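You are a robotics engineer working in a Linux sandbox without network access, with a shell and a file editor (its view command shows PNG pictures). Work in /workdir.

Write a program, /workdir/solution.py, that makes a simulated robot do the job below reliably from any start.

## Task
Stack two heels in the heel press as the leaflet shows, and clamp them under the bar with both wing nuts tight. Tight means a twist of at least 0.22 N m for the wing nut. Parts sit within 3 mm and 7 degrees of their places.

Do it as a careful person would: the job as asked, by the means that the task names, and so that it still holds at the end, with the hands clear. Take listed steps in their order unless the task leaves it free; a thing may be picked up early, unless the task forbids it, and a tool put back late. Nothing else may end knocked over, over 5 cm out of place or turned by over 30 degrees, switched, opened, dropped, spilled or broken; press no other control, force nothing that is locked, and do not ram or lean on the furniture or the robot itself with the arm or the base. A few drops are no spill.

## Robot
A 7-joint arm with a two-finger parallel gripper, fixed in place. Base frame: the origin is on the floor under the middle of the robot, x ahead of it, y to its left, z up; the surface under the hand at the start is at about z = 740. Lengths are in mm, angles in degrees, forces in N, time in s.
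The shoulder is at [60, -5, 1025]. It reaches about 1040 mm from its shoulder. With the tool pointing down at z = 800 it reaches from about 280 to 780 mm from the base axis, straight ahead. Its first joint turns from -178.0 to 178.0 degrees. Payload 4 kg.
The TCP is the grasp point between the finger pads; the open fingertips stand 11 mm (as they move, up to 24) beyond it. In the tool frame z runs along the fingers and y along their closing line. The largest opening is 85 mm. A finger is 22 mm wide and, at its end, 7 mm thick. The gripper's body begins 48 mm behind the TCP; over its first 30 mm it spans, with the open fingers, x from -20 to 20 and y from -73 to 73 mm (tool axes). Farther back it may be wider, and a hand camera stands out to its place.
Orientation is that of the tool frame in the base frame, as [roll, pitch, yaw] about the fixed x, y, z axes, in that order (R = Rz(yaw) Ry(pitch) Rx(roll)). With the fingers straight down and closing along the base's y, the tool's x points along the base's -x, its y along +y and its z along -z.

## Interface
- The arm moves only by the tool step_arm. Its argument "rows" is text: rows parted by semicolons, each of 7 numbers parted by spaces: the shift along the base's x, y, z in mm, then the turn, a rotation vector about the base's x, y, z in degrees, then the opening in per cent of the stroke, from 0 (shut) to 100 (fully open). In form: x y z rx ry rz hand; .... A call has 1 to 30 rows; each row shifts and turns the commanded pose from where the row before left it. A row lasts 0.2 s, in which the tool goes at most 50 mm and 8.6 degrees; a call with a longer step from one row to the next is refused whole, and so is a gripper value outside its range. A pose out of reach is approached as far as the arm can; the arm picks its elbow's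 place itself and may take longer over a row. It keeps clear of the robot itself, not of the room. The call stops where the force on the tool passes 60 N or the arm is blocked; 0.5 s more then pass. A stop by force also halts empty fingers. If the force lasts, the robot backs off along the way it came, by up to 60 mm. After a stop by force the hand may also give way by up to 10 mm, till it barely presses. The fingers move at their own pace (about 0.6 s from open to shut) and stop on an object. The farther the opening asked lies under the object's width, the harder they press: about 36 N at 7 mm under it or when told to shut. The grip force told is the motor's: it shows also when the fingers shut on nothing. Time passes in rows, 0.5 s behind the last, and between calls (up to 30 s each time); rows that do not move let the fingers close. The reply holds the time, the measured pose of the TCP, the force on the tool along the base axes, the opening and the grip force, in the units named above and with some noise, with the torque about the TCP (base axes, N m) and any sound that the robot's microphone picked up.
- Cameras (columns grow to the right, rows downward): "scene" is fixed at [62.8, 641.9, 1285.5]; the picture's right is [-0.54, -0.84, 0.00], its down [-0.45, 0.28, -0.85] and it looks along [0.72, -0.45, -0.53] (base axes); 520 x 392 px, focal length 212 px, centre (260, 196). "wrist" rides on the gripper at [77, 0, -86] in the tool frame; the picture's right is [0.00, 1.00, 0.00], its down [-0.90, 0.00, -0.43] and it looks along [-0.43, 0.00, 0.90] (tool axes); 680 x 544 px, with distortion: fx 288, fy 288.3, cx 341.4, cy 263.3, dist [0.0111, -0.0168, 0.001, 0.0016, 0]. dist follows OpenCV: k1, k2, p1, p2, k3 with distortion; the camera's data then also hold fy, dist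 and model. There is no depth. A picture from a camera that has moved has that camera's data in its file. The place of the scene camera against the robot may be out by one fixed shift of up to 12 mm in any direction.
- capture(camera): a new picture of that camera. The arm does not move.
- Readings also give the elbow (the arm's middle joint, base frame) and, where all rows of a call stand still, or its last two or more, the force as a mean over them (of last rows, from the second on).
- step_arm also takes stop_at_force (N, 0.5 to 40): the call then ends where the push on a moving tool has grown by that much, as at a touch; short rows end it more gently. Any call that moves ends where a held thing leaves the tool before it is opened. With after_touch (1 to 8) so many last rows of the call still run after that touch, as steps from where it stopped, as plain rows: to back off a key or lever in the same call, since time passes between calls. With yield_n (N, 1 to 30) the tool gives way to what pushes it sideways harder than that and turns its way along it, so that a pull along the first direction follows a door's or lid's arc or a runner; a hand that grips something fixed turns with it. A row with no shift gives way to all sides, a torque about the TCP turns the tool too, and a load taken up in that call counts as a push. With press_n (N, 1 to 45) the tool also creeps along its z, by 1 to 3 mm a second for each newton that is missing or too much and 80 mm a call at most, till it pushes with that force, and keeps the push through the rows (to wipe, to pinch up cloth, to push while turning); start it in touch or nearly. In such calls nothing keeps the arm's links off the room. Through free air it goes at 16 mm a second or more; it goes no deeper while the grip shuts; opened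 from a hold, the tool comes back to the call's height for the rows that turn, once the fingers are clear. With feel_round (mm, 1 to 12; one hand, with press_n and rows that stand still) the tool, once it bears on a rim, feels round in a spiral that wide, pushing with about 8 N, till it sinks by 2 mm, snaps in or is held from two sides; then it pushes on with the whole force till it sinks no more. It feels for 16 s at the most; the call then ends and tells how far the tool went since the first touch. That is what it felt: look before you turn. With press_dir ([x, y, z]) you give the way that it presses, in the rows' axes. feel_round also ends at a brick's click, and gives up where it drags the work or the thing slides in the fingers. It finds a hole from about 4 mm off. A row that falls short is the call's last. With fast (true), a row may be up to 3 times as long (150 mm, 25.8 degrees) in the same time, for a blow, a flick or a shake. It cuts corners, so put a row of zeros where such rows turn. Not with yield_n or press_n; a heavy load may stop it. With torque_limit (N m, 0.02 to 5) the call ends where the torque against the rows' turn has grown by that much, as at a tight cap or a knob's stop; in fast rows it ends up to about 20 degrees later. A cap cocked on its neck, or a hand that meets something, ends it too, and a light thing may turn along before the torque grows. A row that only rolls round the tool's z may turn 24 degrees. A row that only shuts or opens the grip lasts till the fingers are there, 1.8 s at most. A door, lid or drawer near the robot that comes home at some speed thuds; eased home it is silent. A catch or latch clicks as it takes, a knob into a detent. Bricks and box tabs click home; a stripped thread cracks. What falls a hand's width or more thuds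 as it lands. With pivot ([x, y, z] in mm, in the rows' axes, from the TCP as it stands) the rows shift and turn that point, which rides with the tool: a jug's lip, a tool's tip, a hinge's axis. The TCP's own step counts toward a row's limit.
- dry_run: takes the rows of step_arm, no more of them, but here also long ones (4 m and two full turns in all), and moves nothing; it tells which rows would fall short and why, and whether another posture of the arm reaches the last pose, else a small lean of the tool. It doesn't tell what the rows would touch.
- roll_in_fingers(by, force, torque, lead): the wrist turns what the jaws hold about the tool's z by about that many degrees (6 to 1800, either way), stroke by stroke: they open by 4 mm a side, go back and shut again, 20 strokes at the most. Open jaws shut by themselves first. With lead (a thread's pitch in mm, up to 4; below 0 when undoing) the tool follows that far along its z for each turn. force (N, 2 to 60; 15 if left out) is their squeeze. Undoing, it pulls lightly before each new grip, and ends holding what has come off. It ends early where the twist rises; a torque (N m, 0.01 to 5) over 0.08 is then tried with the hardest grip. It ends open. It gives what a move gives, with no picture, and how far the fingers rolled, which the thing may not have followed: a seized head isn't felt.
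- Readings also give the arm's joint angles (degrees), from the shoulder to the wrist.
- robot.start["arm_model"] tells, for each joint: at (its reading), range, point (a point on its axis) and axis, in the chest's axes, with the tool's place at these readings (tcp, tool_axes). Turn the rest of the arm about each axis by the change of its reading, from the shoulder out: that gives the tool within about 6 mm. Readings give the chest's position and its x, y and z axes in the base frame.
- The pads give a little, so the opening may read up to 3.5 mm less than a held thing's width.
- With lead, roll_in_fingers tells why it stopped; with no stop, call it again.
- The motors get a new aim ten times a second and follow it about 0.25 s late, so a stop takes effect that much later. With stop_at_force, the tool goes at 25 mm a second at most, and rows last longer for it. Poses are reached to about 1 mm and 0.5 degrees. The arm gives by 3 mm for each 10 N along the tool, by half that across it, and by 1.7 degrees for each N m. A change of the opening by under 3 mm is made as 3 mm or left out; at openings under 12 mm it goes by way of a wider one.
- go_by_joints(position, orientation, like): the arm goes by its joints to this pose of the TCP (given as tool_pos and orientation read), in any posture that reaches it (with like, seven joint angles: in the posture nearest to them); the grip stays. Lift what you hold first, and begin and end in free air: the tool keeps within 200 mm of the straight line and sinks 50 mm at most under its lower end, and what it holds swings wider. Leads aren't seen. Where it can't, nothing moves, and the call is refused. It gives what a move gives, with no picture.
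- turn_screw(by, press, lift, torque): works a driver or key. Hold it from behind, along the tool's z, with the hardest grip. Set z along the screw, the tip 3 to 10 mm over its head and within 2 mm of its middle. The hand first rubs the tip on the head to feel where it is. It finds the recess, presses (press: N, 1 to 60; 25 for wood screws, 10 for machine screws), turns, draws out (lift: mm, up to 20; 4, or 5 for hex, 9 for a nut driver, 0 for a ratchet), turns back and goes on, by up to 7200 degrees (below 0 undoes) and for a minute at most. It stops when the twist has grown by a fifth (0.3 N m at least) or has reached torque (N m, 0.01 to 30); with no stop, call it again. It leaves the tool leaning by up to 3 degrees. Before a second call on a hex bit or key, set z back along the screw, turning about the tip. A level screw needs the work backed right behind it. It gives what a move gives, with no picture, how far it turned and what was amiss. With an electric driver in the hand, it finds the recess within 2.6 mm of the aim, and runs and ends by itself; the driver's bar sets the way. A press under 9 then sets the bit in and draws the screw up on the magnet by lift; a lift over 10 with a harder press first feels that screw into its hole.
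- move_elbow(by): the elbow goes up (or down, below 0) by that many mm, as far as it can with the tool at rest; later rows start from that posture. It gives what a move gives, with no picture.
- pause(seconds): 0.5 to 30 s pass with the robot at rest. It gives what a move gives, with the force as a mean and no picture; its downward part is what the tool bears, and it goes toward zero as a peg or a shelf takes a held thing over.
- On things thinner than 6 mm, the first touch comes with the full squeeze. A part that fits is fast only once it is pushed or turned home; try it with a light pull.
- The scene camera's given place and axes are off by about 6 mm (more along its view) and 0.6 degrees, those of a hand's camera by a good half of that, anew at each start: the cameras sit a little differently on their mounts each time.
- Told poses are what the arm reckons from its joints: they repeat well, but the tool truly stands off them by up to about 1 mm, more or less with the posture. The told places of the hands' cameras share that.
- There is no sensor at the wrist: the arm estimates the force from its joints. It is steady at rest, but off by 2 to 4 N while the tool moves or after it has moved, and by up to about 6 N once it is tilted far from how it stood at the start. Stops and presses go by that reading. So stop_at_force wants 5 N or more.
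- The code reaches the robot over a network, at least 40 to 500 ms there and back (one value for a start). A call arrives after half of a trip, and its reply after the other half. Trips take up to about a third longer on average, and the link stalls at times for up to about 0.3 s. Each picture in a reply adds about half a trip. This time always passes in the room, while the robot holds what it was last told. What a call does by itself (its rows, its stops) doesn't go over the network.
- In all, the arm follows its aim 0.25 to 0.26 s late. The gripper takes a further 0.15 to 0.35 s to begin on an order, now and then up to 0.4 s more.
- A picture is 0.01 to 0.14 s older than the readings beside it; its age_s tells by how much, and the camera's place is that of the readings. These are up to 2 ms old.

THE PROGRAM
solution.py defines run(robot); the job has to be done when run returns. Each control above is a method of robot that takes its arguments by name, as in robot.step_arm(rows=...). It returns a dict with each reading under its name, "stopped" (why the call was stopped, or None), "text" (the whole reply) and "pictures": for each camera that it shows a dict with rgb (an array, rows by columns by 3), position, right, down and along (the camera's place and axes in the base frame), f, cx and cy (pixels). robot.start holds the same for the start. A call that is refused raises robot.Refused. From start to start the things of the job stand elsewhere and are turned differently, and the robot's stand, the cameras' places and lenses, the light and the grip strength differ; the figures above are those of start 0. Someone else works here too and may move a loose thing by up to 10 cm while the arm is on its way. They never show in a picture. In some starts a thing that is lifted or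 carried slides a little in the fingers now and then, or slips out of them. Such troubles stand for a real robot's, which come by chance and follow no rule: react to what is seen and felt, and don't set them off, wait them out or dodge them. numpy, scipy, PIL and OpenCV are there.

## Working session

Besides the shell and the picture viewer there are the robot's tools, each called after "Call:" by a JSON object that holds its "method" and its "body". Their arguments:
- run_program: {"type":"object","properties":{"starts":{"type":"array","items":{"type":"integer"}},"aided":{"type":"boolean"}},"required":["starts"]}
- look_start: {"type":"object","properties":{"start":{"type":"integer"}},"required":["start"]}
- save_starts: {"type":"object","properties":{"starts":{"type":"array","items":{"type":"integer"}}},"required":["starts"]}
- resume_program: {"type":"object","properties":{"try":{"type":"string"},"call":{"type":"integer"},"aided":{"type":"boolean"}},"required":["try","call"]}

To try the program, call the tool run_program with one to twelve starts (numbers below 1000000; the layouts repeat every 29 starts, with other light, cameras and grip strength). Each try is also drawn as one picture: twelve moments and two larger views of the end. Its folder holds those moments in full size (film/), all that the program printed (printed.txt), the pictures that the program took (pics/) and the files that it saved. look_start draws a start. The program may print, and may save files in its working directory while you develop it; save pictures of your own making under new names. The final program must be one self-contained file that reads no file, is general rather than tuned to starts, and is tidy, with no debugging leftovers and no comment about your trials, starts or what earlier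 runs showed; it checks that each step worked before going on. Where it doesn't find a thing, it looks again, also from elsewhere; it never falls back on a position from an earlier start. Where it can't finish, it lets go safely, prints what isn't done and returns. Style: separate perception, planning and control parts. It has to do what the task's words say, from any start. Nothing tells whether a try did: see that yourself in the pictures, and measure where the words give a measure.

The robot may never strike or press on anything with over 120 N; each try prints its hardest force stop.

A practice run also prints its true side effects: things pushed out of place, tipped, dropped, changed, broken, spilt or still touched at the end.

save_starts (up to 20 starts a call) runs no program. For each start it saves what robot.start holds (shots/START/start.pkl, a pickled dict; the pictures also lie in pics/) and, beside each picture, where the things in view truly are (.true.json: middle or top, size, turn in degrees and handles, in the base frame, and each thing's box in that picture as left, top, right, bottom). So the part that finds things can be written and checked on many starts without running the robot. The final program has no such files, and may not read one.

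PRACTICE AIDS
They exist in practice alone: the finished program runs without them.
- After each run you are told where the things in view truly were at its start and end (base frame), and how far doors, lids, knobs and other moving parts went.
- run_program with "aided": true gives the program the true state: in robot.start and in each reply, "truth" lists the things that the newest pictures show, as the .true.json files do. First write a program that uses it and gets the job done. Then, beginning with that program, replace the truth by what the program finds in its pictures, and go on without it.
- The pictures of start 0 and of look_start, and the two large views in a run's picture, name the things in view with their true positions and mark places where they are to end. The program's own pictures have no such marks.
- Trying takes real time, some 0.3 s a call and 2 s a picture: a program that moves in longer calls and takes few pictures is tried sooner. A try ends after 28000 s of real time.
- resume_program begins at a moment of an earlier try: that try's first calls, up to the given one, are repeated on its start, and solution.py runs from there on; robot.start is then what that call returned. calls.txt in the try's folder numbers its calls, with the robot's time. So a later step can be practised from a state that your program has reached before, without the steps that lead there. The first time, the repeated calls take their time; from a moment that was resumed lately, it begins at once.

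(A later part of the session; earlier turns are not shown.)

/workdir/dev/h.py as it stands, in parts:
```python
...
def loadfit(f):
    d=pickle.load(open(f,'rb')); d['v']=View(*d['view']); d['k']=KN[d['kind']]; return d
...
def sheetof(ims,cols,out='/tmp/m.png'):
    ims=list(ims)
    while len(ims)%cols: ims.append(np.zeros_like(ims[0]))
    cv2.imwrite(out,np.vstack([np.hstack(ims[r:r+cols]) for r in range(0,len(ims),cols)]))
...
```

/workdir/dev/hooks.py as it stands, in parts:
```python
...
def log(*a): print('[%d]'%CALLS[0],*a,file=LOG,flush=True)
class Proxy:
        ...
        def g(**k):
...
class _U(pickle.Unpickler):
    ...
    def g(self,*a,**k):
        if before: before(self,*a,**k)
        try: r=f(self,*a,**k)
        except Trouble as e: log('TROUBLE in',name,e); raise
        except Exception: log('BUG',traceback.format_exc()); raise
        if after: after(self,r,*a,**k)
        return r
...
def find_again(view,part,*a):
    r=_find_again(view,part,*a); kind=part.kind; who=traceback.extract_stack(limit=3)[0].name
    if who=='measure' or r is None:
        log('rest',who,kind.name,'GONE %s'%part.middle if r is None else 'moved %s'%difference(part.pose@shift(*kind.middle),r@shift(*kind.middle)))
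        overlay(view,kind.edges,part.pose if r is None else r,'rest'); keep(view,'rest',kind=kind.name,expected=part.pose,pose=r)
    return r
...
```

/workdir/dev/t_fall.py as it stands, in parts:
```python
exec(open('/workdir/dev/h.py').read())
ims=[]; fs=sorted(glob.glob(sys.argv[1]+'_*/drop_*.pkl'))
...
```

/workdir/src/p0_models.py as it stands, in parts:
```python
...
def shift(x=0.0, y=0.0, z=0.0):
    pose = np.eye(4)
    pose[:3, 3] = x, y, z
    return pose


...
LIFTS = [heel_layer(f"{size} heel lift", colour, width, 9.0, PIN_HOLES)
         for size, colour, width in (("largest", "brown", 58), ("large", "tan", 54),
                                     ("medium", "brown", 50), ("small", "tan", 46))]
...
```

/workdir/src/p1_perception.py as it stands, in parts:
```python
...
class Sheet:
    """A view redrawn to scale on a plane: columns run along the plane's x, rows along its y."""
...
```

Call:
{"method": "run_program", "body": {"starts": [35,36,37,39,99,92,94,128]}}

```text
start 35: the program ran to its end; ended at 1671 s after 667 calls; force stops 0; side effects: none; picture: runs/042_start35/film.png
truly, at the start (base frame, mm): largest heel lift middle [697.0, 206.0, 744.0], turned -93.0 degrees; large heel lift middle [752.0, -236.0, 744.0], turned 35.0 degrees; medium heel lift middle [574.0, 372.0, 744.0], turned -20.0 degrees; small heel lift middle [648.0, -197.0, 744.0], turned 97.0 degrees; rubber heel tip middle [703.0, 295.0, 744.0], turned 58.0 degrees; largest heel lift middle [651.0, -295.0, 744.0], turned -111.0 degrees; large heel lift middle [825.0, 211.0, 744.0], turned 71.0 degrees; medium heel lift middle [557.0, -359.0, 744.0], turned -5.0 degrees; small heel lift middle [615.0, 262.0, 744.0], turned 173.0 degrees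; rubber heel tip middle [756.0, -324.0, 744.0], turned 11.0 degrees; press bar middle [541.0, 23.0, 746.0], turned 84.0 degrees; wing nut middle [493.0, 201.0, 748.0], turned 153.0 degrees
truly, at the end (base frame, mm): largest heel lift middle [687.0, 46.0, 760.0], turned -90.0 degrees; large heel lift middle [685.0, 46.0, 769.0], turned -90.0 degrees; medium heel lift middle [682.0, 46.0, 778.0], turned -90.0 degrees; small heel lift middle [680.0, -46.0, 787.0], turned 90.0 degrees; rubber heel tip middle [679.0, 46.0, 795.0], turned -92.0 degrees; largest heel lift middle [687.0, -46.0, 760.0], turned -90.0 degrees; large heel lift middle [685.0, -46.0, 769.0], turned -91.0 degrees; medium heel lift middle [683.0, -46.0, 778.0], turned -90.0 degrees; small heel lift middle [681.0, 46.0, 787.0], turned -90.0 degrees; rubber heel tip middle [679.0, -46.0, 795.0], turned -90.0 degrees; press bar middle [680.0, 0.0, 805.0], turned 90.0 degrees; wing nut middle [680.0, -108.0, 822.0], turned 171.0 degrees; wing nut middle [680.0, 108.0, 822.0], turned 137.0 degrees; heel leaflet middle [955.0, -78.0, 873.0], turned -97.0 degrees
Trouble: the fingers did not shut on the largest heel lift as they should.
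Trouble: dev drop.
Trouble: dev drop.
Trouble: dev drop.
Both heels are clamped, and both wing nuts are tight.

start 36: the program ran to its end; ended at 1591 s after 671 calls; force stops 0; side effects: none; picture: runs/042_start36/film.png
truly, at the start (base frame, mm): largest heel lift middle [634.0, 141.0, 744.0], turned 19.0 degrees; large heel lift middle [478.0, -154.0, 744.0], turned 158.0 degrees; medium heel lift middle [760.0, 197.0, 744.0], turned 175.0 degrees; small heel lift middle [672.0, -265.0, 744.0], turned 64.0 degrees; rubber heel tip middle [475.0, -2.0, 744.0], turned 62.0 degrees; largest heel lift middle [599.0, -350.0, 744.0], turned -89.0 degrees; large heel lift middle [659.0, 316.0, 744.0], turned 47.0 degrees; medium heel lift middle [488.0, -244.0, 744.0], turned -83.0 degrees; small heel lift middle [542.0, 176.0, 744.0], turned -106.0 degrees; rubber heel tip middle [755.0, -137.0, 744.0], turned 179.0 degrees; press bar middle [458.0, 218.0, 746.0], turned -101.0 degrees; wing nut middle [503.0, -410.0, 748.0], turned 48.0 degrees
truly, at the end (base frame, mm): largest heel lift middle [637.0, -96.0, 760.0], turned -90.0 degrees; large heel lift middle [635.0, -97.0, 769.0], turned -90.0 degrees; medium heel lift middle [633.0, -5.0, 778.0], turned -90.0 degrees; small heel lift middle [630.0, -4.0, 787.0], turned -90.0 degrees; rubber heel tip middle [629.0, -97.0, 795.0], turned -90.0 degrees; largest heel lift middle [637.0, -4.0, 760.0], turned -90.0 degrees; large heel lift middle [635.0, -4.0, 769.0], turned -90.0 degrees; medium heel lift middle [633.0, -97.0, 778.0], turned -90.0 degrees; small heel lift middle [630.0, -97.0, 787.0], turned 90.0 degrees; rubber heel tip middle [629.0, -4.0, 795.0], turned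 -90.0 degrees; press bar middle [630.0, -50.0, 805.0], turned 90.0 degrees; wing nut middle [630.0, -158.0, 822.0], turned -176.0 degrees; wing nut middle [630.0, 58.0, 822.0], turned 152.0 degrees; heel leaflet middle [913.0, -103.0, 873.0], turned -87.0 degrees
Trouble: the fingers did not shut on the largest heel lift as they should.
Trouble: dev drop.
Trouble: dev drop.
Trouble: dev drop.
Trouble: dev drop.
Trouble: the arm did not get through (stopped in row 7: the held thing left the tool; the commanded pose is now the measured one).
Trouble: the arm did not get through (stopped in row 6: the held thing left the tool; the commanded pose is now the measured one).
Both heels are clamped, and both wing nuts are tight.

start 37: the program ran to its end; ended at 1240 s after 509 calls; force stops 0; side effects: none; picture: runs/042_start37/film.png
truly, at the start (base frame, mm): largest heel lift middle [426.0, 263.0, 744.0], turned -110.0 degrees; large heel lift middle [450.0, -172.0, 744.0], turned 87.0 degrees; medium heel lift middle [356.0, 408.0, 744.0], turned -104.0 degrees; small heel lift middle [612.0, -33.0, 744.0], turned 92.0 degrees; rubber heel tip middle [505.0, 304.0, 744.0], turned 84.0 degrees; largest heel lift middle [577.0, -190.0, 744.0], turned -88.0 degrees; large heel lift middle [542.0, 470.0, 744.0], turned 56.0 degrees; medium heel lift middle [510.0, -92.0, 744.0], turned 117.0 degrees; small heel lift middle [473.0, 376.0, 744.0], turned -169.0 degrees; rubber heel tip middle [681.0, -286.0, 744.0], turned 71.0 degrees; press bar middle [414.0, 56.0, 746.0], turned -87.0 degrees; wing nut middle [578.0, 385.0, 748.0], turned -175.0 degrees; wing nut middle [502.0, -286.0, 748.0], turned 88.0 degrees; heel cushion middle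 [532.0, -535.0, 748.0], turned -90.0 degrees
truly, at the end (base frame, mm): largest heel lift middle [537.0, 55.0, 760.0], turned -90.0 degrees; large heel lift middle [535.0, 55.0, 769.0], turned -90.0 degrees; medium heel lift middle [533.0, 147.0, 778.0], turned -90.0 degrees; small heel lift middle [531.0, 55.0, 787.0], turned -90.0 degrees; rubber heel tip middle [530.0, 146.0, 795.0], turned -90.0 degrees; largest heel lift middle [537.0, 146.0, 760.0], turned -90.0 degrees; large heel lift middle [535.0, 147.0, 769.0], turned -90.0 degrees; medium heel lift middle [533.0, 55.0, 778.0], turned -90.0 degrees; small heel lift middle [531.0, 147.0, 787.0], turned -90.0 degrees; rubber heel tip middle [530.0, 54.0, 795.0], turned -90.0 degrees; press bar middle [530.0, 100.0, 805.0], turned -90.0 degrees; wing nut middle [530.0, -8.0, 822.0], turned 119.0 degrees; wing nut middle [530.0, 208.0, 822.0], turned -160.0 degrees; heel leaflet middle [792.0, 58.0, 873.0], turned -79.0 degrees
Trouble: dev drop.
Both heels are clamped, and both wing nuts are tight.

start 39: the program ran to its end; ended at 1459 s after 670 calls; force stops 0; side effects: none; picture: runs/042_start39/film.png
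truly, at the start (base frame, mm): largest heel lift middle [558.0, 392.0, 744.0], turned 24.0 degrees; large heel lift middle [718.0, -45.0, 744.0], turned -130.0 degrees; medium heel lift middle [480.0, 440.0, 744.0], turned 80.0 degrees; small heel lift middle [651.0, 304.0, 744.0], turned -50.0 degrees; rubber heel tip middle [347.0, 237.0, 744.0], turned 145.0 degrees; largest heel lift middle [800.0, -2.0, 744.0], turned -19.0 degrees; large heel lift middle [614.0, 536.0, 744.0], turned -40.0 degrees; medium heel lift middle [612.0, -37.0, 744.0], turned 38.0 degrees; small heel lift middle [327.0, 504.0, 744.0], turned 92.0 degrees; rubber heel tip middle [743.0, -138.0, 744.0], turned -114.0 degrees; press bar middle [492.0, 130.0, 746.0], turned -28.0 degrees; wing nut middle [395.0, 343.0, 748.0], turned -177.0 degrees; wing nut middle [742.0, 121.0, 748.0], turned 66.0 degrees; marking pen middle [37.0, 547.0, 821.0], turned 135.0 degrees
truly, at the end (base frame, mm): largest heel lift middle [625.0, 206.0, 760.0], turned -45.0 degrees; large heel lift middle [623.0, 204.0, 769.0], turned -45.0 degrees; medium heel lift middle [622.0, 203.0, 778.0], turned 135.0 degrees; small heel lift middle [555.0, 267.0, 787.0], turned -46.0 degrees; rubber heel tip middle [619.0, 201.0, 795.0], turned -45.0 degrees; largest heel lift middle [558.0, 271.0, 760.0], turned -45.0 degrees; large heel lift middle [558.0, 269.0, 769.0], turned -45.0 degrees; medium heel lift middle [557.0, 268.0, 778.0], turned -45.0 degrees; small heel lift middle [620.0, 201.0, 787.0], turned 134.0 degrees; rubber heel tip middle [554.0, 266.0, 795.0], turned -45.0 degrees; press bar middle [587.0, 233.0, 805.0], turned -45.0 degrees; wing nut middle [663.0, 157.0, 822.0], turned 153.0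 degrees; wing nut middle [510.0, 310.0, 822.0], turned -139.0 degrees; heel leaflet middle [844.0, 379.0, 873.0], turned -33.0 degrees
Trouble: the fingers did not shut on the large heel lift as they should.
Trouble: the large heel lift has slid in the fingers.
Trouble: the arm did not get through (stopped in row 8: the held thing left the tool; the commanded pose is now the measured one).
Trouble: the arm did not get through (stopped in row 9: the held thing left the tool; the commanded pose is now the measured one).
Trouble: dev drop.
Trouble: dev drop.
Trouble: dev drop.
Both heels are clamped, and both wing nuts are tight.

start 99: the program ran to its end; ended at 1554 s after 678 calls; force stops 0; side effects: none; picture: runs/042_start99/film.png
truly, at the start (base frame, mm): largest heel lift middle [309.0, 613.0, 744.0], turned -71.0 degrees; large heel lift middle [663.0, -91.0, 744.0], turned 114.0 degrees; medium heel lift middle [327.0, 495.0, 744.0], turned 48.0 degrees; small heel lift middle [825.0, -14.0, 744.0], turned -140.0 degrees; rubber heel tip middle [421.0, 418.0, 744.0], turned -175.0 degrees; largest heel lift middle [816.0, 116.0, 744.0], turned -71.0 degrees; large heel lift middle [329.0, 315.0, 744.0], turned 151.0 degrees; medium heel lift middle [755.0, 48.0, 744.0], turned -145.0 degrees; small heel lift middle [257.0, 436.0, 744.0], turned -89.0 degrees; rubber heel tip middle [660.0, 74.0, 744.0], turned 68.0 degrees; press bar middle [422.0, 122.0, 746.0], turned 134.0 degrees; wing nut middle [161.0, 397.0, 748.0], turned 77.0 degrees; wing nut middle [465.0, 177.0, 748.0], turned -66.0 degrees
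truly, at the end (base frame, mm): largest heel lift middle [488.0, 271.0, 760.0], turned -45.0 degrees; large heel lift middle [486.0, 269.0, 769.0], turned -45.0 degrees; medium heel lift middle [486.0, 267.0, 778.0], turned -46.0 degrees; small heel lift middle [549.0, 201.0, 787.0], turned -45.0 degrees; rubber heel tip middle [483.0, 265.0, 795.0], turned -46.0 degrees; largest heel lift middle [554.0, 205.0, 760.0], turned -45.0 degrees; large heel lift middle [552.0, 204.0, 769.0], turned -45.0 degrees; medium heel lift middle [551.0, 203.0, 778.0], turned -45.0 degrees; small heel lift middle [484.0, 266.0, 787.0], turned -45.0 degrees; rubber heel tip middle [549.0, 200.0, 795.0], turned -45.0 degrees; press bar middle [515.0, 233.0, 805.0], turned 135.0 degrees; wing nut middle [440.0, 310.0, 822.0], turned 178.0 degrees; wing nut middle [592.0, 157.0, 822.0], turned -175.0 degrees; heel leaflet middle [717.0, 427.0, 873.0], turned -32.0 degrees
Trouble: dev drop.
Trouble: the large heel lift has slid in the fingers.
Trouble: the arm did not get through (stopped in row 7: the held thing left the tool; the commanded pose is now the measured one).
Trouble: dev drop.
Trouble: the arm did not get through (stopped in row 6: the held thing left the tool; the commanded pose is now the measured one).
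Trouble: dev drop.
Both heels are clamped, and both wing nuts are tight.

start 92: the program ran to its end; ended at 1426 s after 624 calls; force stops 0; side effects: none; picture: runs/042_start92/film.png
truly, at the start (base frame, mm): largest heel lift middle [509.0, 99.0, 744.0], turned -74.0 degrees; large heel lift middle [718.0, -68.0, 744.0], turned -176.0 degrees; medium heel lift middle [655.0, 342.0, 744.0], turned 151.0 degrees; small heel lift middle [520.0, -126.0, 744.0], turned -95.0 degrees; rubber heel tip middle [467.0, 216.0, 744.0], turned -176.0 degrees; largest heel lift middle [684.0, -281.0, 744.0], turned -112.0 degrees; large heel lift middle [687.0, 185.0, 744.0], turned -175.0 degrees; medium heel lift middle [735.0, -371.0, 744.0], turned -105.0 degrees; small heel lift middle [796.0, 216.0, 744.0], turned 83.0 degrees; rubber heel tip middle [555.0, -255.0, 744.0], turned 101.0 degrees; press bar middle [430.0, 1.0, 746.0], turned -94.0 degrees; wing nut middle [748.0, 26.0, 748.0], turned 83.0 degrees; wing nut middle [526.0, -55.0, 748.0], turned -42.0 degrees
truly, at the end (base frame, mm): largest heel lift middle [637.0, -47.0, 760.0], turned -91.0 degrees; large heel lift middle [635.0, -46.0, 769.0], turned 90.0 degrees; medium heel lift middle [633.0, 46.0, 778.0], turned -90.0 degrees; small heel lift middle [630.0, 46.0, 787.0], turned 91.0 degrees; rubber heel tip middle [629.0, -46.0, 795.0], turned -90.0 degrees; largest heel lift middle [637.0, 45.0, 760.0], turned -90.0 degrees; large heel lift middle [635.0, 46.0, 769.0], turned -90.0 degrees; medium heel lift middle [633.0, -46.0, 778.0], turned -90.0 degrees; small heel lift middle [630.0, -46.0, 787.0], turned -90.0 degrees; rubber heel tip middle [629.0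, 46.0, 795.0], turned -89.0 degrees; press bar middle [630.0, 0.0, 805.0], turned 90.0 degrees; wing nut middle [630.0, -108.0, 822.0], turned -164.0 degrees; wing nut middle [630.0, 108.0, 822.0], turned 151.0 degrees; heel leaflet middle [891.0, -59.0, 873.0], turned -85.0 degrees
Trouble: the fingers did not shut on the largest heel lift as they should.
Trouble: dev drop.
Trouble: dev drop.
Trouble: dev drop.
Trouble: dev drop.
Both heels are clamped, and both wing nuts are tight.

start 94: the program ran to its end; ended at 1466 s after 624 calls; force stops 0; side effects: none; picture: runs/042_start94/film.png
truly, at the start (base frame, mm): largest heel lift middle [634.0, 141.0, 744.0], turned 19.0 degrees; large heel lift middle [478.0, -154.0, 744.0], turned 158.0 degrees; medium heel lift middle [760.0, 197.0, 744.0], turned 175.0 degrees; small heel lift middle [672.0, -265.0, 744.0], turned 64.0 degrees; rubber heel tip middle [475.0, -2.0, 744.0], turned 62.0 degrees; largest heel lift middle [599.0, -350.0, 744.0], turned -89.0 degrees; large heel lift middle [659.0, 316.0, 744.0], turned 47.0 degrees; medium heel lift middle [488.0, -244.0, 744.0], turned -83.0 degrees; small heel lift middle [542.0, 176.0, 744.0], turned -106.0 degrees; rubber heel tip middle [755.0, -137.0, 744.0], turned 179.0 degrees; press bar middle [458.0, 218.0, 746.0], turned -101.0 degrees; wing nut middle [742.0, -70.0, 748.0], turned -60.0 degrees; wing nut middle [503.0, -410.0, 748.0], turned 48.0 degrees
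truly, at the end (base frame, mm): largest heel lift middle [637.0, -96.0, 760.0], turned -90.0 degrees; large heel lift middle [635.0, -96.0, 769.0], turned -90.0 degrees; medium heel lift middle [633.0, -97.0, 778.0], turned -89.0 degrees; rubber heel tip middle [630.0, -4.0, 795.0], turned -90.0 degrees; largest heel lift middle [637.0, -4.0, 760.0], turned -90.0 degrees; large heel lift middle [635.0, -4.0, 769.0], turned -90.0 degrees; medium heel lift middle [633.0, -5.0, 778.0], turned -90.0 degrees; small heel lift middle [631.0, -4.0, 787.0], turned -90.0 degrees; rubber heel tip middle [630.0, -96.0, 795.0], turned -90.0 degrees; press bar middle [630.0, -49.0, 805.0], turned 90.0 degrees; wing nut middle [630.0, 58.0, 822.0], turned -169.0 degrees; wing nut middle [630.0, -158.0, 822.0], turned 129.0 degrees; heel leaflet middle [913.0, -103.0, 873.0], turned -87.0 degrees
Trouble: the arm did not get through (stopped in row 9: the held thing left the tool; the commanded pose is now the measured one).
Trouble: the fingers did not shut on the large heel lift as they should.
Trouble: the arm did not get through (stopped in row 8: the held thing left the tool; the commanded pose is now the measured one).
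Trouble: dev drop.
Trouble: dev drop.
Trouble: dev drop.
Trouble: dev drop.
Both heels are clamped, and both wing nuts are tight.

start 128: the program ran to its end; ended at 1662 s after 708 calls; force stops 0; side effects: none; picture: runs/042_start128/film.png
truly, at the start (base frame, mm): largest heel lift middle [309.0, 613.0, 744.0], turned -71.0 degrees; large heel lift middle [663.0, -91.0, 744.0], turned 114.0 degrees; medium heel lift middle [327.0, 495.0, 744.0], turned 48.0 degrees; small heel lift middle [825.0, -14.0, 744.0], turned -140.0 degrees; rubber heel tip middle [421.0, 418.0, 744.0], turned -175.0 degrees; largest heel lift middle [816.0, 116.0, 744.0], turned -71.0 degrees; large heel lift middle [329.0, 315.0, 744.0], turned 151.0 degrees; medium heel lift middle [755.0, 48.0, 744.0], turned -145.0 degrees; small heel lift middle [257.0, 436.0, 744.0], turned -89.0 degrees; rubber heel tip middle [660.0, 74.0, 744.0], turned 68.0 degrees; press bar middle [422.0, 122.0, 746.0], turned 134.0 degrees; wing nut middle [161.0, 397.0, 748.0], turned 77.0 degrees; wing nut middle [465.0, 177.0, 748.0], turned -66.0 degrees; heel leaflet middle [717.0, 427.0, 873.0], turned -32.0 degrees
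truly, at the end (base frame, mm): largest heel lift middle [489.0, 271.0, 760.0], turned -45.0 degrees; large heel lift middle [487.0, 269.0, 769.0], turned -46.0 degrees; medium heel lift middle [551.0, 202.0, 778.0], turned -46.0 degrees; small heel lift middle [550.0, 201.0, 787.0], turned 135.0 degrees; rubber heel tip middle [484.0, 266.0, 795.0], turned -45.0 degrees; largest heel lift middle [554.0, 206.0, 760.0], turned -45.0 degrees; large heel lift middle [553.0, 204.0, 769.0], turned 135.0 degrees; medium heel lift middle [486.0, 268.0, 778.0], turned -45.0 degrees; small heel lift middle [484.0, 266.0, 787.0], turned -45.0 degrees; rubber heel tip middle [548.0, 201.0, 795.0], turned -45.0 degrees; press bar middle [516.0, 233.0, 805.0], turned 135.0 degrees; wing nut middle [440.0, 310.0, 822.0], turned -144.0 degrees; wing nut middle [592.0, 157.0, 822.0], turned 0.0 degrees; heel leaflet middle [717.0, 427.0, 873.0], turned -32.0 degrees
Trouble: the arm did not get through (stopped in row 8: the held thing left the tool; the commanded pose is now the measured one).
Trouble: dev drop.
Trouble: dev drop.
Trouble: the arm did not get through (stopped in row 12: the held thing left the tool; the commanded pose is now the measured one).
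Trouble: dev drop.
Trouble: dev drop.
Trouble: the arm did not get through (stopped in row 6: the held thing left the tool; the commanded pose is now the measured one).
Both heels are clamped, and both wing nuts are tight.
```

```bash
cd /workdir; mkdir -p /tmp/src_c7 && cp src/*.py /tmp/src_c7/; cp -r src dev/src_after042; cat > /tmp/a.py <<'E'
exec(open('dev/h.py').read())
ims=[]
for r in ('042_start39','042_start128'):
  for f in sorted(glob.glob(f'runs/{r}/fits/*_rest.pkl')):
    d=loadfit(f)
    if d['k'] not in LIFTS or d['pose'] is None: continue
    s=Sheet(d['v'],d['pose']@shift(8,0,9),34,34,0.34); g=np.log(s.rgb.mean(2)+.02)
    m=np.zeros(g.shape,np.uint8); cv2.fillPoly(m,[((d['k'].outline-(8,0)+34)/.34).astype(np.int32)],1); m=cv2.erode(m,np.ones((11,11))).astype(np.float32)
    h=g-cv2.GaussianBlur(g*m,(0,0),20)/(cv2.GaussianBlur(m,(0,0),20)+1e-6)
    im=cv2.cvtColor((128+1500*cv2.GaussianBlur(h,(0,0),1.5)*m).clip(0,255).astype(np.uint8),cv2.COLOR_GRAY2BGR)
    cv2.putText(im,r[-3:]+' '+f[-12:-9]+' '+d['kind'].split()[0],(2,12),0,.45,(0,255,255)); ims.append(im)
sheetof(ims,7)
E
python3 /tmp/a.py; grep -h "DEV\|TROUBLE in adv" runs/042_start39/log.txt runs/042_start128/log.txt | cut -c1-90
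```

```text
[60] TROUBLE in advance the fingers did not shut on the large heel lift as they should
[123] TROUBLE in advance the large heel lift has slid in the fingers
[171] TROUBLE in advance the arm did not get through (stopped in row 8: the held thing lef
[236] TROUBLE in advance the arm did not get through (stopped in row 9: the held thing lef
[250] DEV DROP small heel lift [ 36. 280. 108.]
[253] TROUBLE in advance dev drop
[283] DEV DROP rubber heel tip [-12.  57. 108.]
[286] TROUBLE in advance dev drop
[353] DEV DROP press bar [-31. -14. 108.]
[356] TROUBLE in advance dev drop
[92] TROUBLE in advance the arm did not get through (stopped in row 8: the held thing left
[106] DEV DROP large heel lift [  2. -29. 108.]
[109] TROUBLE in advance dev drop
[217] DEV DROP small heel lift [  3. -46. 108.]
[220] TROUBLE in advance dev drop
[255] TROUBLE in advance the arm did not get through (stopped in row 12: the held thing le
[269] DEV DROP small heel lift [ 26. -31. 108.]
[272] TROUBLE in advance dev drop
[409] DEV DROP wing nut [  2. 195. 108.]
[412] TROUBLE in advance dev drop
[479] TROUBLE in advance the arm did not get through (stopped in row 6: the held thing lefTraceback (most recent call last):
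  File "/tmp/a.py", line 12, in <module>
    sheetof(ims,7)
    ~~~~~~~^^^^^^^
  File "<string>", line 32, in sheetof
    return _nx.concatenate(arrs, 0, dtype=dtype, casting=casting)
           ~~~~~~~~~~~~~~~^^^^^^^^^^^^^^^^^^^^^^^^^^^^^^^^^^^^^^^
ValueError: need at least one array to concatenate
```

View /tmp/m.png

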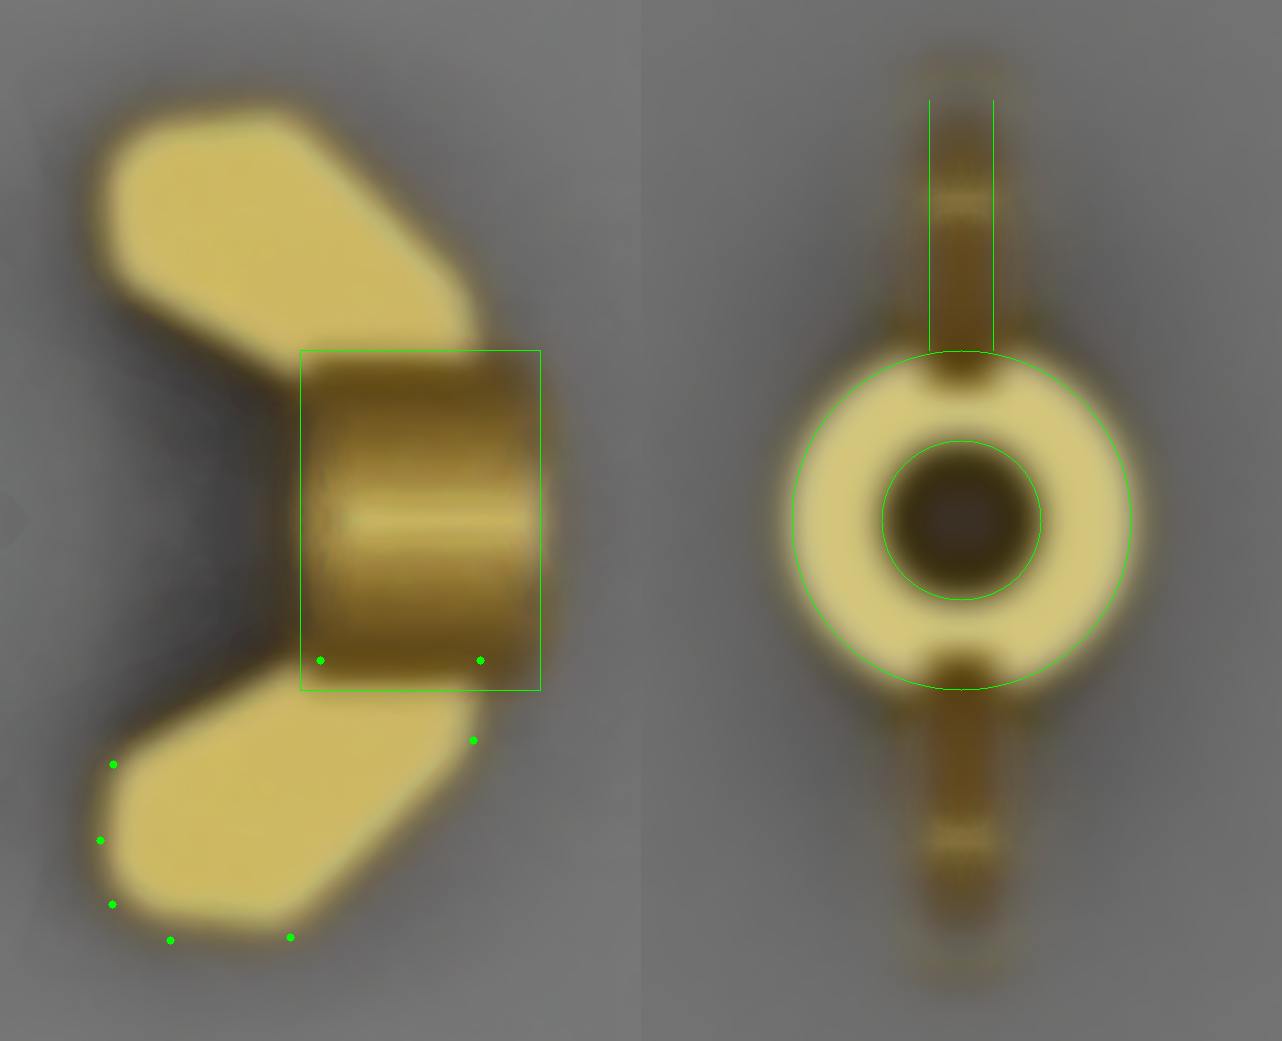

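```bash
cd /workdir; ls runs/042_start39 runs/042_start39/fits | head -30; ls runs/042_start39/pics | wc -l; ls runs/036_start39/fits | wc -l; du -sh runs; df -h /workdir | tail -1
```

```text
runs/042_start39:
calls.txt
film
film.png
fits
joints.txt
log.txt
ov
pics
printed.txt
solution.py
state
views.pkl

runs/042_start39/fits:
031_held.pkl
033_held.pkl
038_stack.pkl
047_held.pkl
049_held.pkl
054_stack.pkl
065_rest.pkl
087_held.pkl
089_held.pkl
094_stack.pkl
116_held.pkl
118_held.pkl
123_held.pkl
139_held.pkl
141_held.pkl
236
87
8.8G	runs
/dev/vda        252G   11G   71G  13% /
```

```bash
cd /workdir; sed -i 's/extract_stack(limit=3)/extract_stack(limit=2)/' dev/hooks.py; sed -i "s/('042_start39','042_start128')/('036_start39','036_start61','036_start38')/" /tmp/a.py; python3 /tmp/a.py; for s in 39 61 38; do echo $s; grep -h "DEV\|TROUBLE in adv" runs/036_start$s/log.txt | grep -v "dev drop" | cut -c1-70 | head -5; done
```

```text
39
[76] TROUBLE in advance the fingers did not shut on the large heel lif
[198] TROUBLE in advance the arm did not get through (stopped in row 1
[253] TROUBLE in advance the rubber heel tip has slid in the fingers
[270] DEV DROP rubber heel tip [-102. -193.  108.]
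[303] TROUBLE in advance the arm did not get through (stopped in row 9
61
[143] DEV DROP small heel lift [ -48. -262.  109.]
[224] DEV DROP wing nut [-96. 162. 108.]
[254] DEV DROP wing nut [  1. 124. 108.]
38
[151] DEV DROP small heel lift [  3.  46. 108.]
[259] DEV DROP press bar [-62.  38. 108.]
[313] DEV DROP wing nut [ -69. -169.  108.]
[330] DEV DROP wing nut [ -57. -126.  109.]
[377] TROUBLE in advance the fingers did not shut on the wing nut as t
```

View /tmp/m.png

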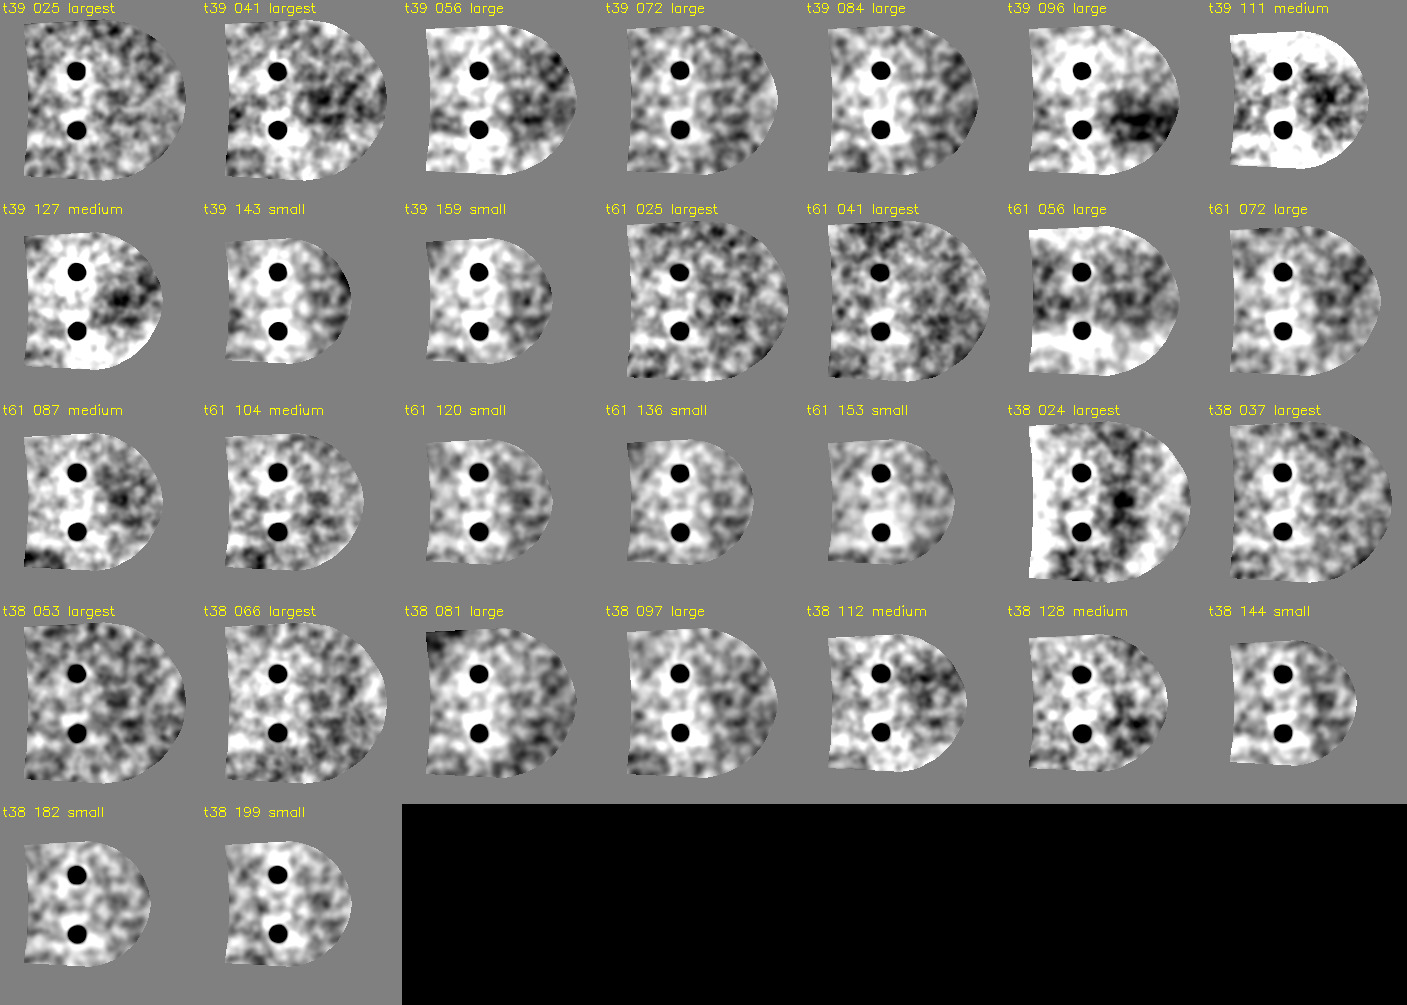

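```bash
cd /workdir; ls; wc -l src/*; cat /tmp/a.py; cat dev/h.py; ls runs 2>/dev/null | tail -20
```

```text
dev
pics
runs
shots
solution.py
src
start0
   425 src/p0_models.py
   560 src/p1_perception.py
   521 src/p2_planning.py
   116 src/p3_control.py
   499 src/p4_job.py
  2121 total
exec(open('dev/h.py').read())
ims=[]
for r in ('036_start39','036_start61','036_start38'):
  for f in sorted(glob.glob(f'runs/{r}/fits/*_rest.pkl')):
    d=loadfit(f)
    if d['k'] not in LIFTS or d['pose'] is None: continue
    s=Sheet(d['v'],d['pose']@shift(8,0,9),34,34,0.34); g=np.log(s.rgb.mean(2)+.02)
    m=np.zeros(g.shape,np.uint8); cv2.fillPoly(m,[((d['k'].outline-(8,0)+34)/.34).astype(np.int32)],1); m=cv2.erode(m,np.ones((11,11))).astype(np.float32)
    h=g-cv2.GaussianBlur(g*m,(0,0),20)/(cv2.GaussianBlur(m,(0,0),20)+1e-6)
    im=cv2.cvtColor((128+1500*cv2.GaussianBlur(h,(0,0),1.5)*m).clip(0,255).astype(np.uint8),cv2.COLOR_GRAY2BGR)
    cv2.putText(im,r[-3:]+' '+f[-12:-9]+' '+d['kind'].split()[0],(2,12),0,.45,(0,255,255)); ims.append(im)
sheetof(ims,7)
import pickle,glob,json,time,sys
exec(''.join(open(f).read() for f in sorted(glob.glob('/workdir/src/p*.py'))))
np.set_printoptions(precision=2,suppress=True,linewidth=170)
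def truth(i):
    t=json.load(open(f'/workdir/shots/{i}/pics/000_wrist.true.json'))['things']+json.load(open(f'/workdir/shots/{i}/pics/000_scene.true.json'))['things']
    return sorted(set((x['name'],tuple(x['centre']),x['yaw']) for x in t if any(k in x['name'] for k in ('heel','bar','nut'))))
def survey(i):
    log,P=pickle.load(open(f'/workdir/runs/006_start{i}/views.pkl','rb'))
    return [View(p,T,o,np.eye(4)) for p,T,o in log],P
def startview(i):
    d=pickle.load(open(f'/workdir/shots/{i}/start.pkl','rb'))
    T=shift(*d['tool_pos']); T[:3,:3]=Rotation.from_euler('xyz',d['orientation'],degrees=True).as_matrix()
    return View(d['pictures']['wrist'],T,85,np.eye(4))
def show(rgb,g=130): return (rgb*g).clip(0,255).astype(np.uint8)[...,::-1].copy()
SV=[1,2,3,5,6,8,10,13]
KN={k.name:k for k in KINDS}
def loadfit(f):
    d=pickle.load(open(f,'rb')); d['v']=View(*d['view']); d['k']=KN[d['kind']]; return d
def crop(view,model,poses,size=500,half=None,gain=130,gamma=1.0):
    e=model(apply(inverse(poses[0]),view.eye)); px=view.project(apply(poses[0],e.points))
    c=(px.min(0)+px.max(0))/2; h=half or max(30,(px.max(0)-px.min(0)).max()/2+15); k=size/2/h
    M=np.array([[k,0,size/2-k*c[0]],[0,k,size/2-k*c[1]]])
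    im=cv2.warpAffine(((view.rgb.clip(0)**gamma)*gain).clip(0,255).astype(np.uint8)[...,::-1].copy(),M,(size,size),flags=cv2.INTER_CUBIC)
    for pose,col in zip(poses,((0,255,0),(0,0,255),(255,255,0))):
        e=model(apply(inverse(pose),view.eye)); P=apply(pose,e.points)
        for q,v in zip(view.project(P),view.sees(P)):
            if v: cv2.circle(im,tuple(np.round((k*(q-c)+size/2)*16).astype(int)),14,col,-1,cv2.LINE_AA,4)
    return im
def sheetof(ims,cols,out='/tmp/m.png'):
    ims=list(ims)
    while len(ims)%cols: ims.append(np.zeros_like(ims[0]))
    cv2.imwrite(out,np.vstack([np.hstack(ims[r:r+cols]) for r in range(0,len(ims),cols)]))
_H=open('/workdir/dev/hooks.py').read(); exec(_H[_H.index('class _U('):_H.index('def dump_scene')])
def state(path):
    d=_revive(_U(open(path,'rb')).load(),{}); return d['job'],d['arm']
def drop(f):
    d=_revive(_U(open(f,'rb')).load(),{}); d['V']=[View(*v) for v in d['views']]
    T=[t for tr in d['truth'] if tr for t in (tr['things'] if isinstance(tr,dict) else tr) if t['name']==d['kind'].name]
    known=[p.middle for p in d['scene'].loose+d['scene'].placed if p.kind is d['kind']]
    T=[t for t in T if all(np.linalg.norm(t['centre']-m)>7 for m in known)]
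    d['true']=T[-1] if T else None; return d
from PIL import Image
TFC=None
def picview(f,opening=85,mount=np.eye(4)):
    global TFC
    d=json.load(open(f[:-4]+'.json')); d['rgb']=np.array(Image.open(f).convert('RGB'))
    if TFC is None: v=startview(0); TFC=inverse(v.told)@v.tool
    return View(d,told_camera(d)@TFC,opening,mount)
import os
def first_state(r): return state(sorted(glob.glob(f'{r}/state/*.pkl'),key=lambda f:int(os.path.basename(f)[:-4]))[0])
def spoil(saved,blur=0,gain=1,noise=0,mount=None,seed=0):
    p=dict(saved[0]); g=np.asarray(p['rgb'],np.float32)
    if blur: g=cv2.GaussianBlur(g,(0,0),blur)
    g=g*gain+noise*np.random.default_rng(seed).normal(size=g.shape)
    p['rgb']=g.clip(0,255).round().astype(np.uint8); return View(p,saved[1],saved[2],saved[3] if mount is None else mount)
def fallen(f):
    d=_revive(_U(open(f,'rb')).load(),{}); d['V']=[View(*v) for v in d['views']]; return d
def raw(saved,point,half=45,size=300):
    v=View(*saved); c=v.project(point); k=size/2/half; M=np.array([[k,0,size/2-k*c[0]],[0,k,size/2-k*c[1]]])
    return cv2.warpAffine(np.asarray(saved[0]['rgb'])[...,::-1].copy(),M,(size,size),flags=cv2.INTER_CUBIC)
036_start37
036_start38
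036_start39
036_start61
036_start62
036_start63
041_start35
041_start37
041_start47
041_start67
041_start92
041_start99
042_start128
042_start35
042_start36
042_start37
042_start39
042_start92
042_start94
042_start99
```

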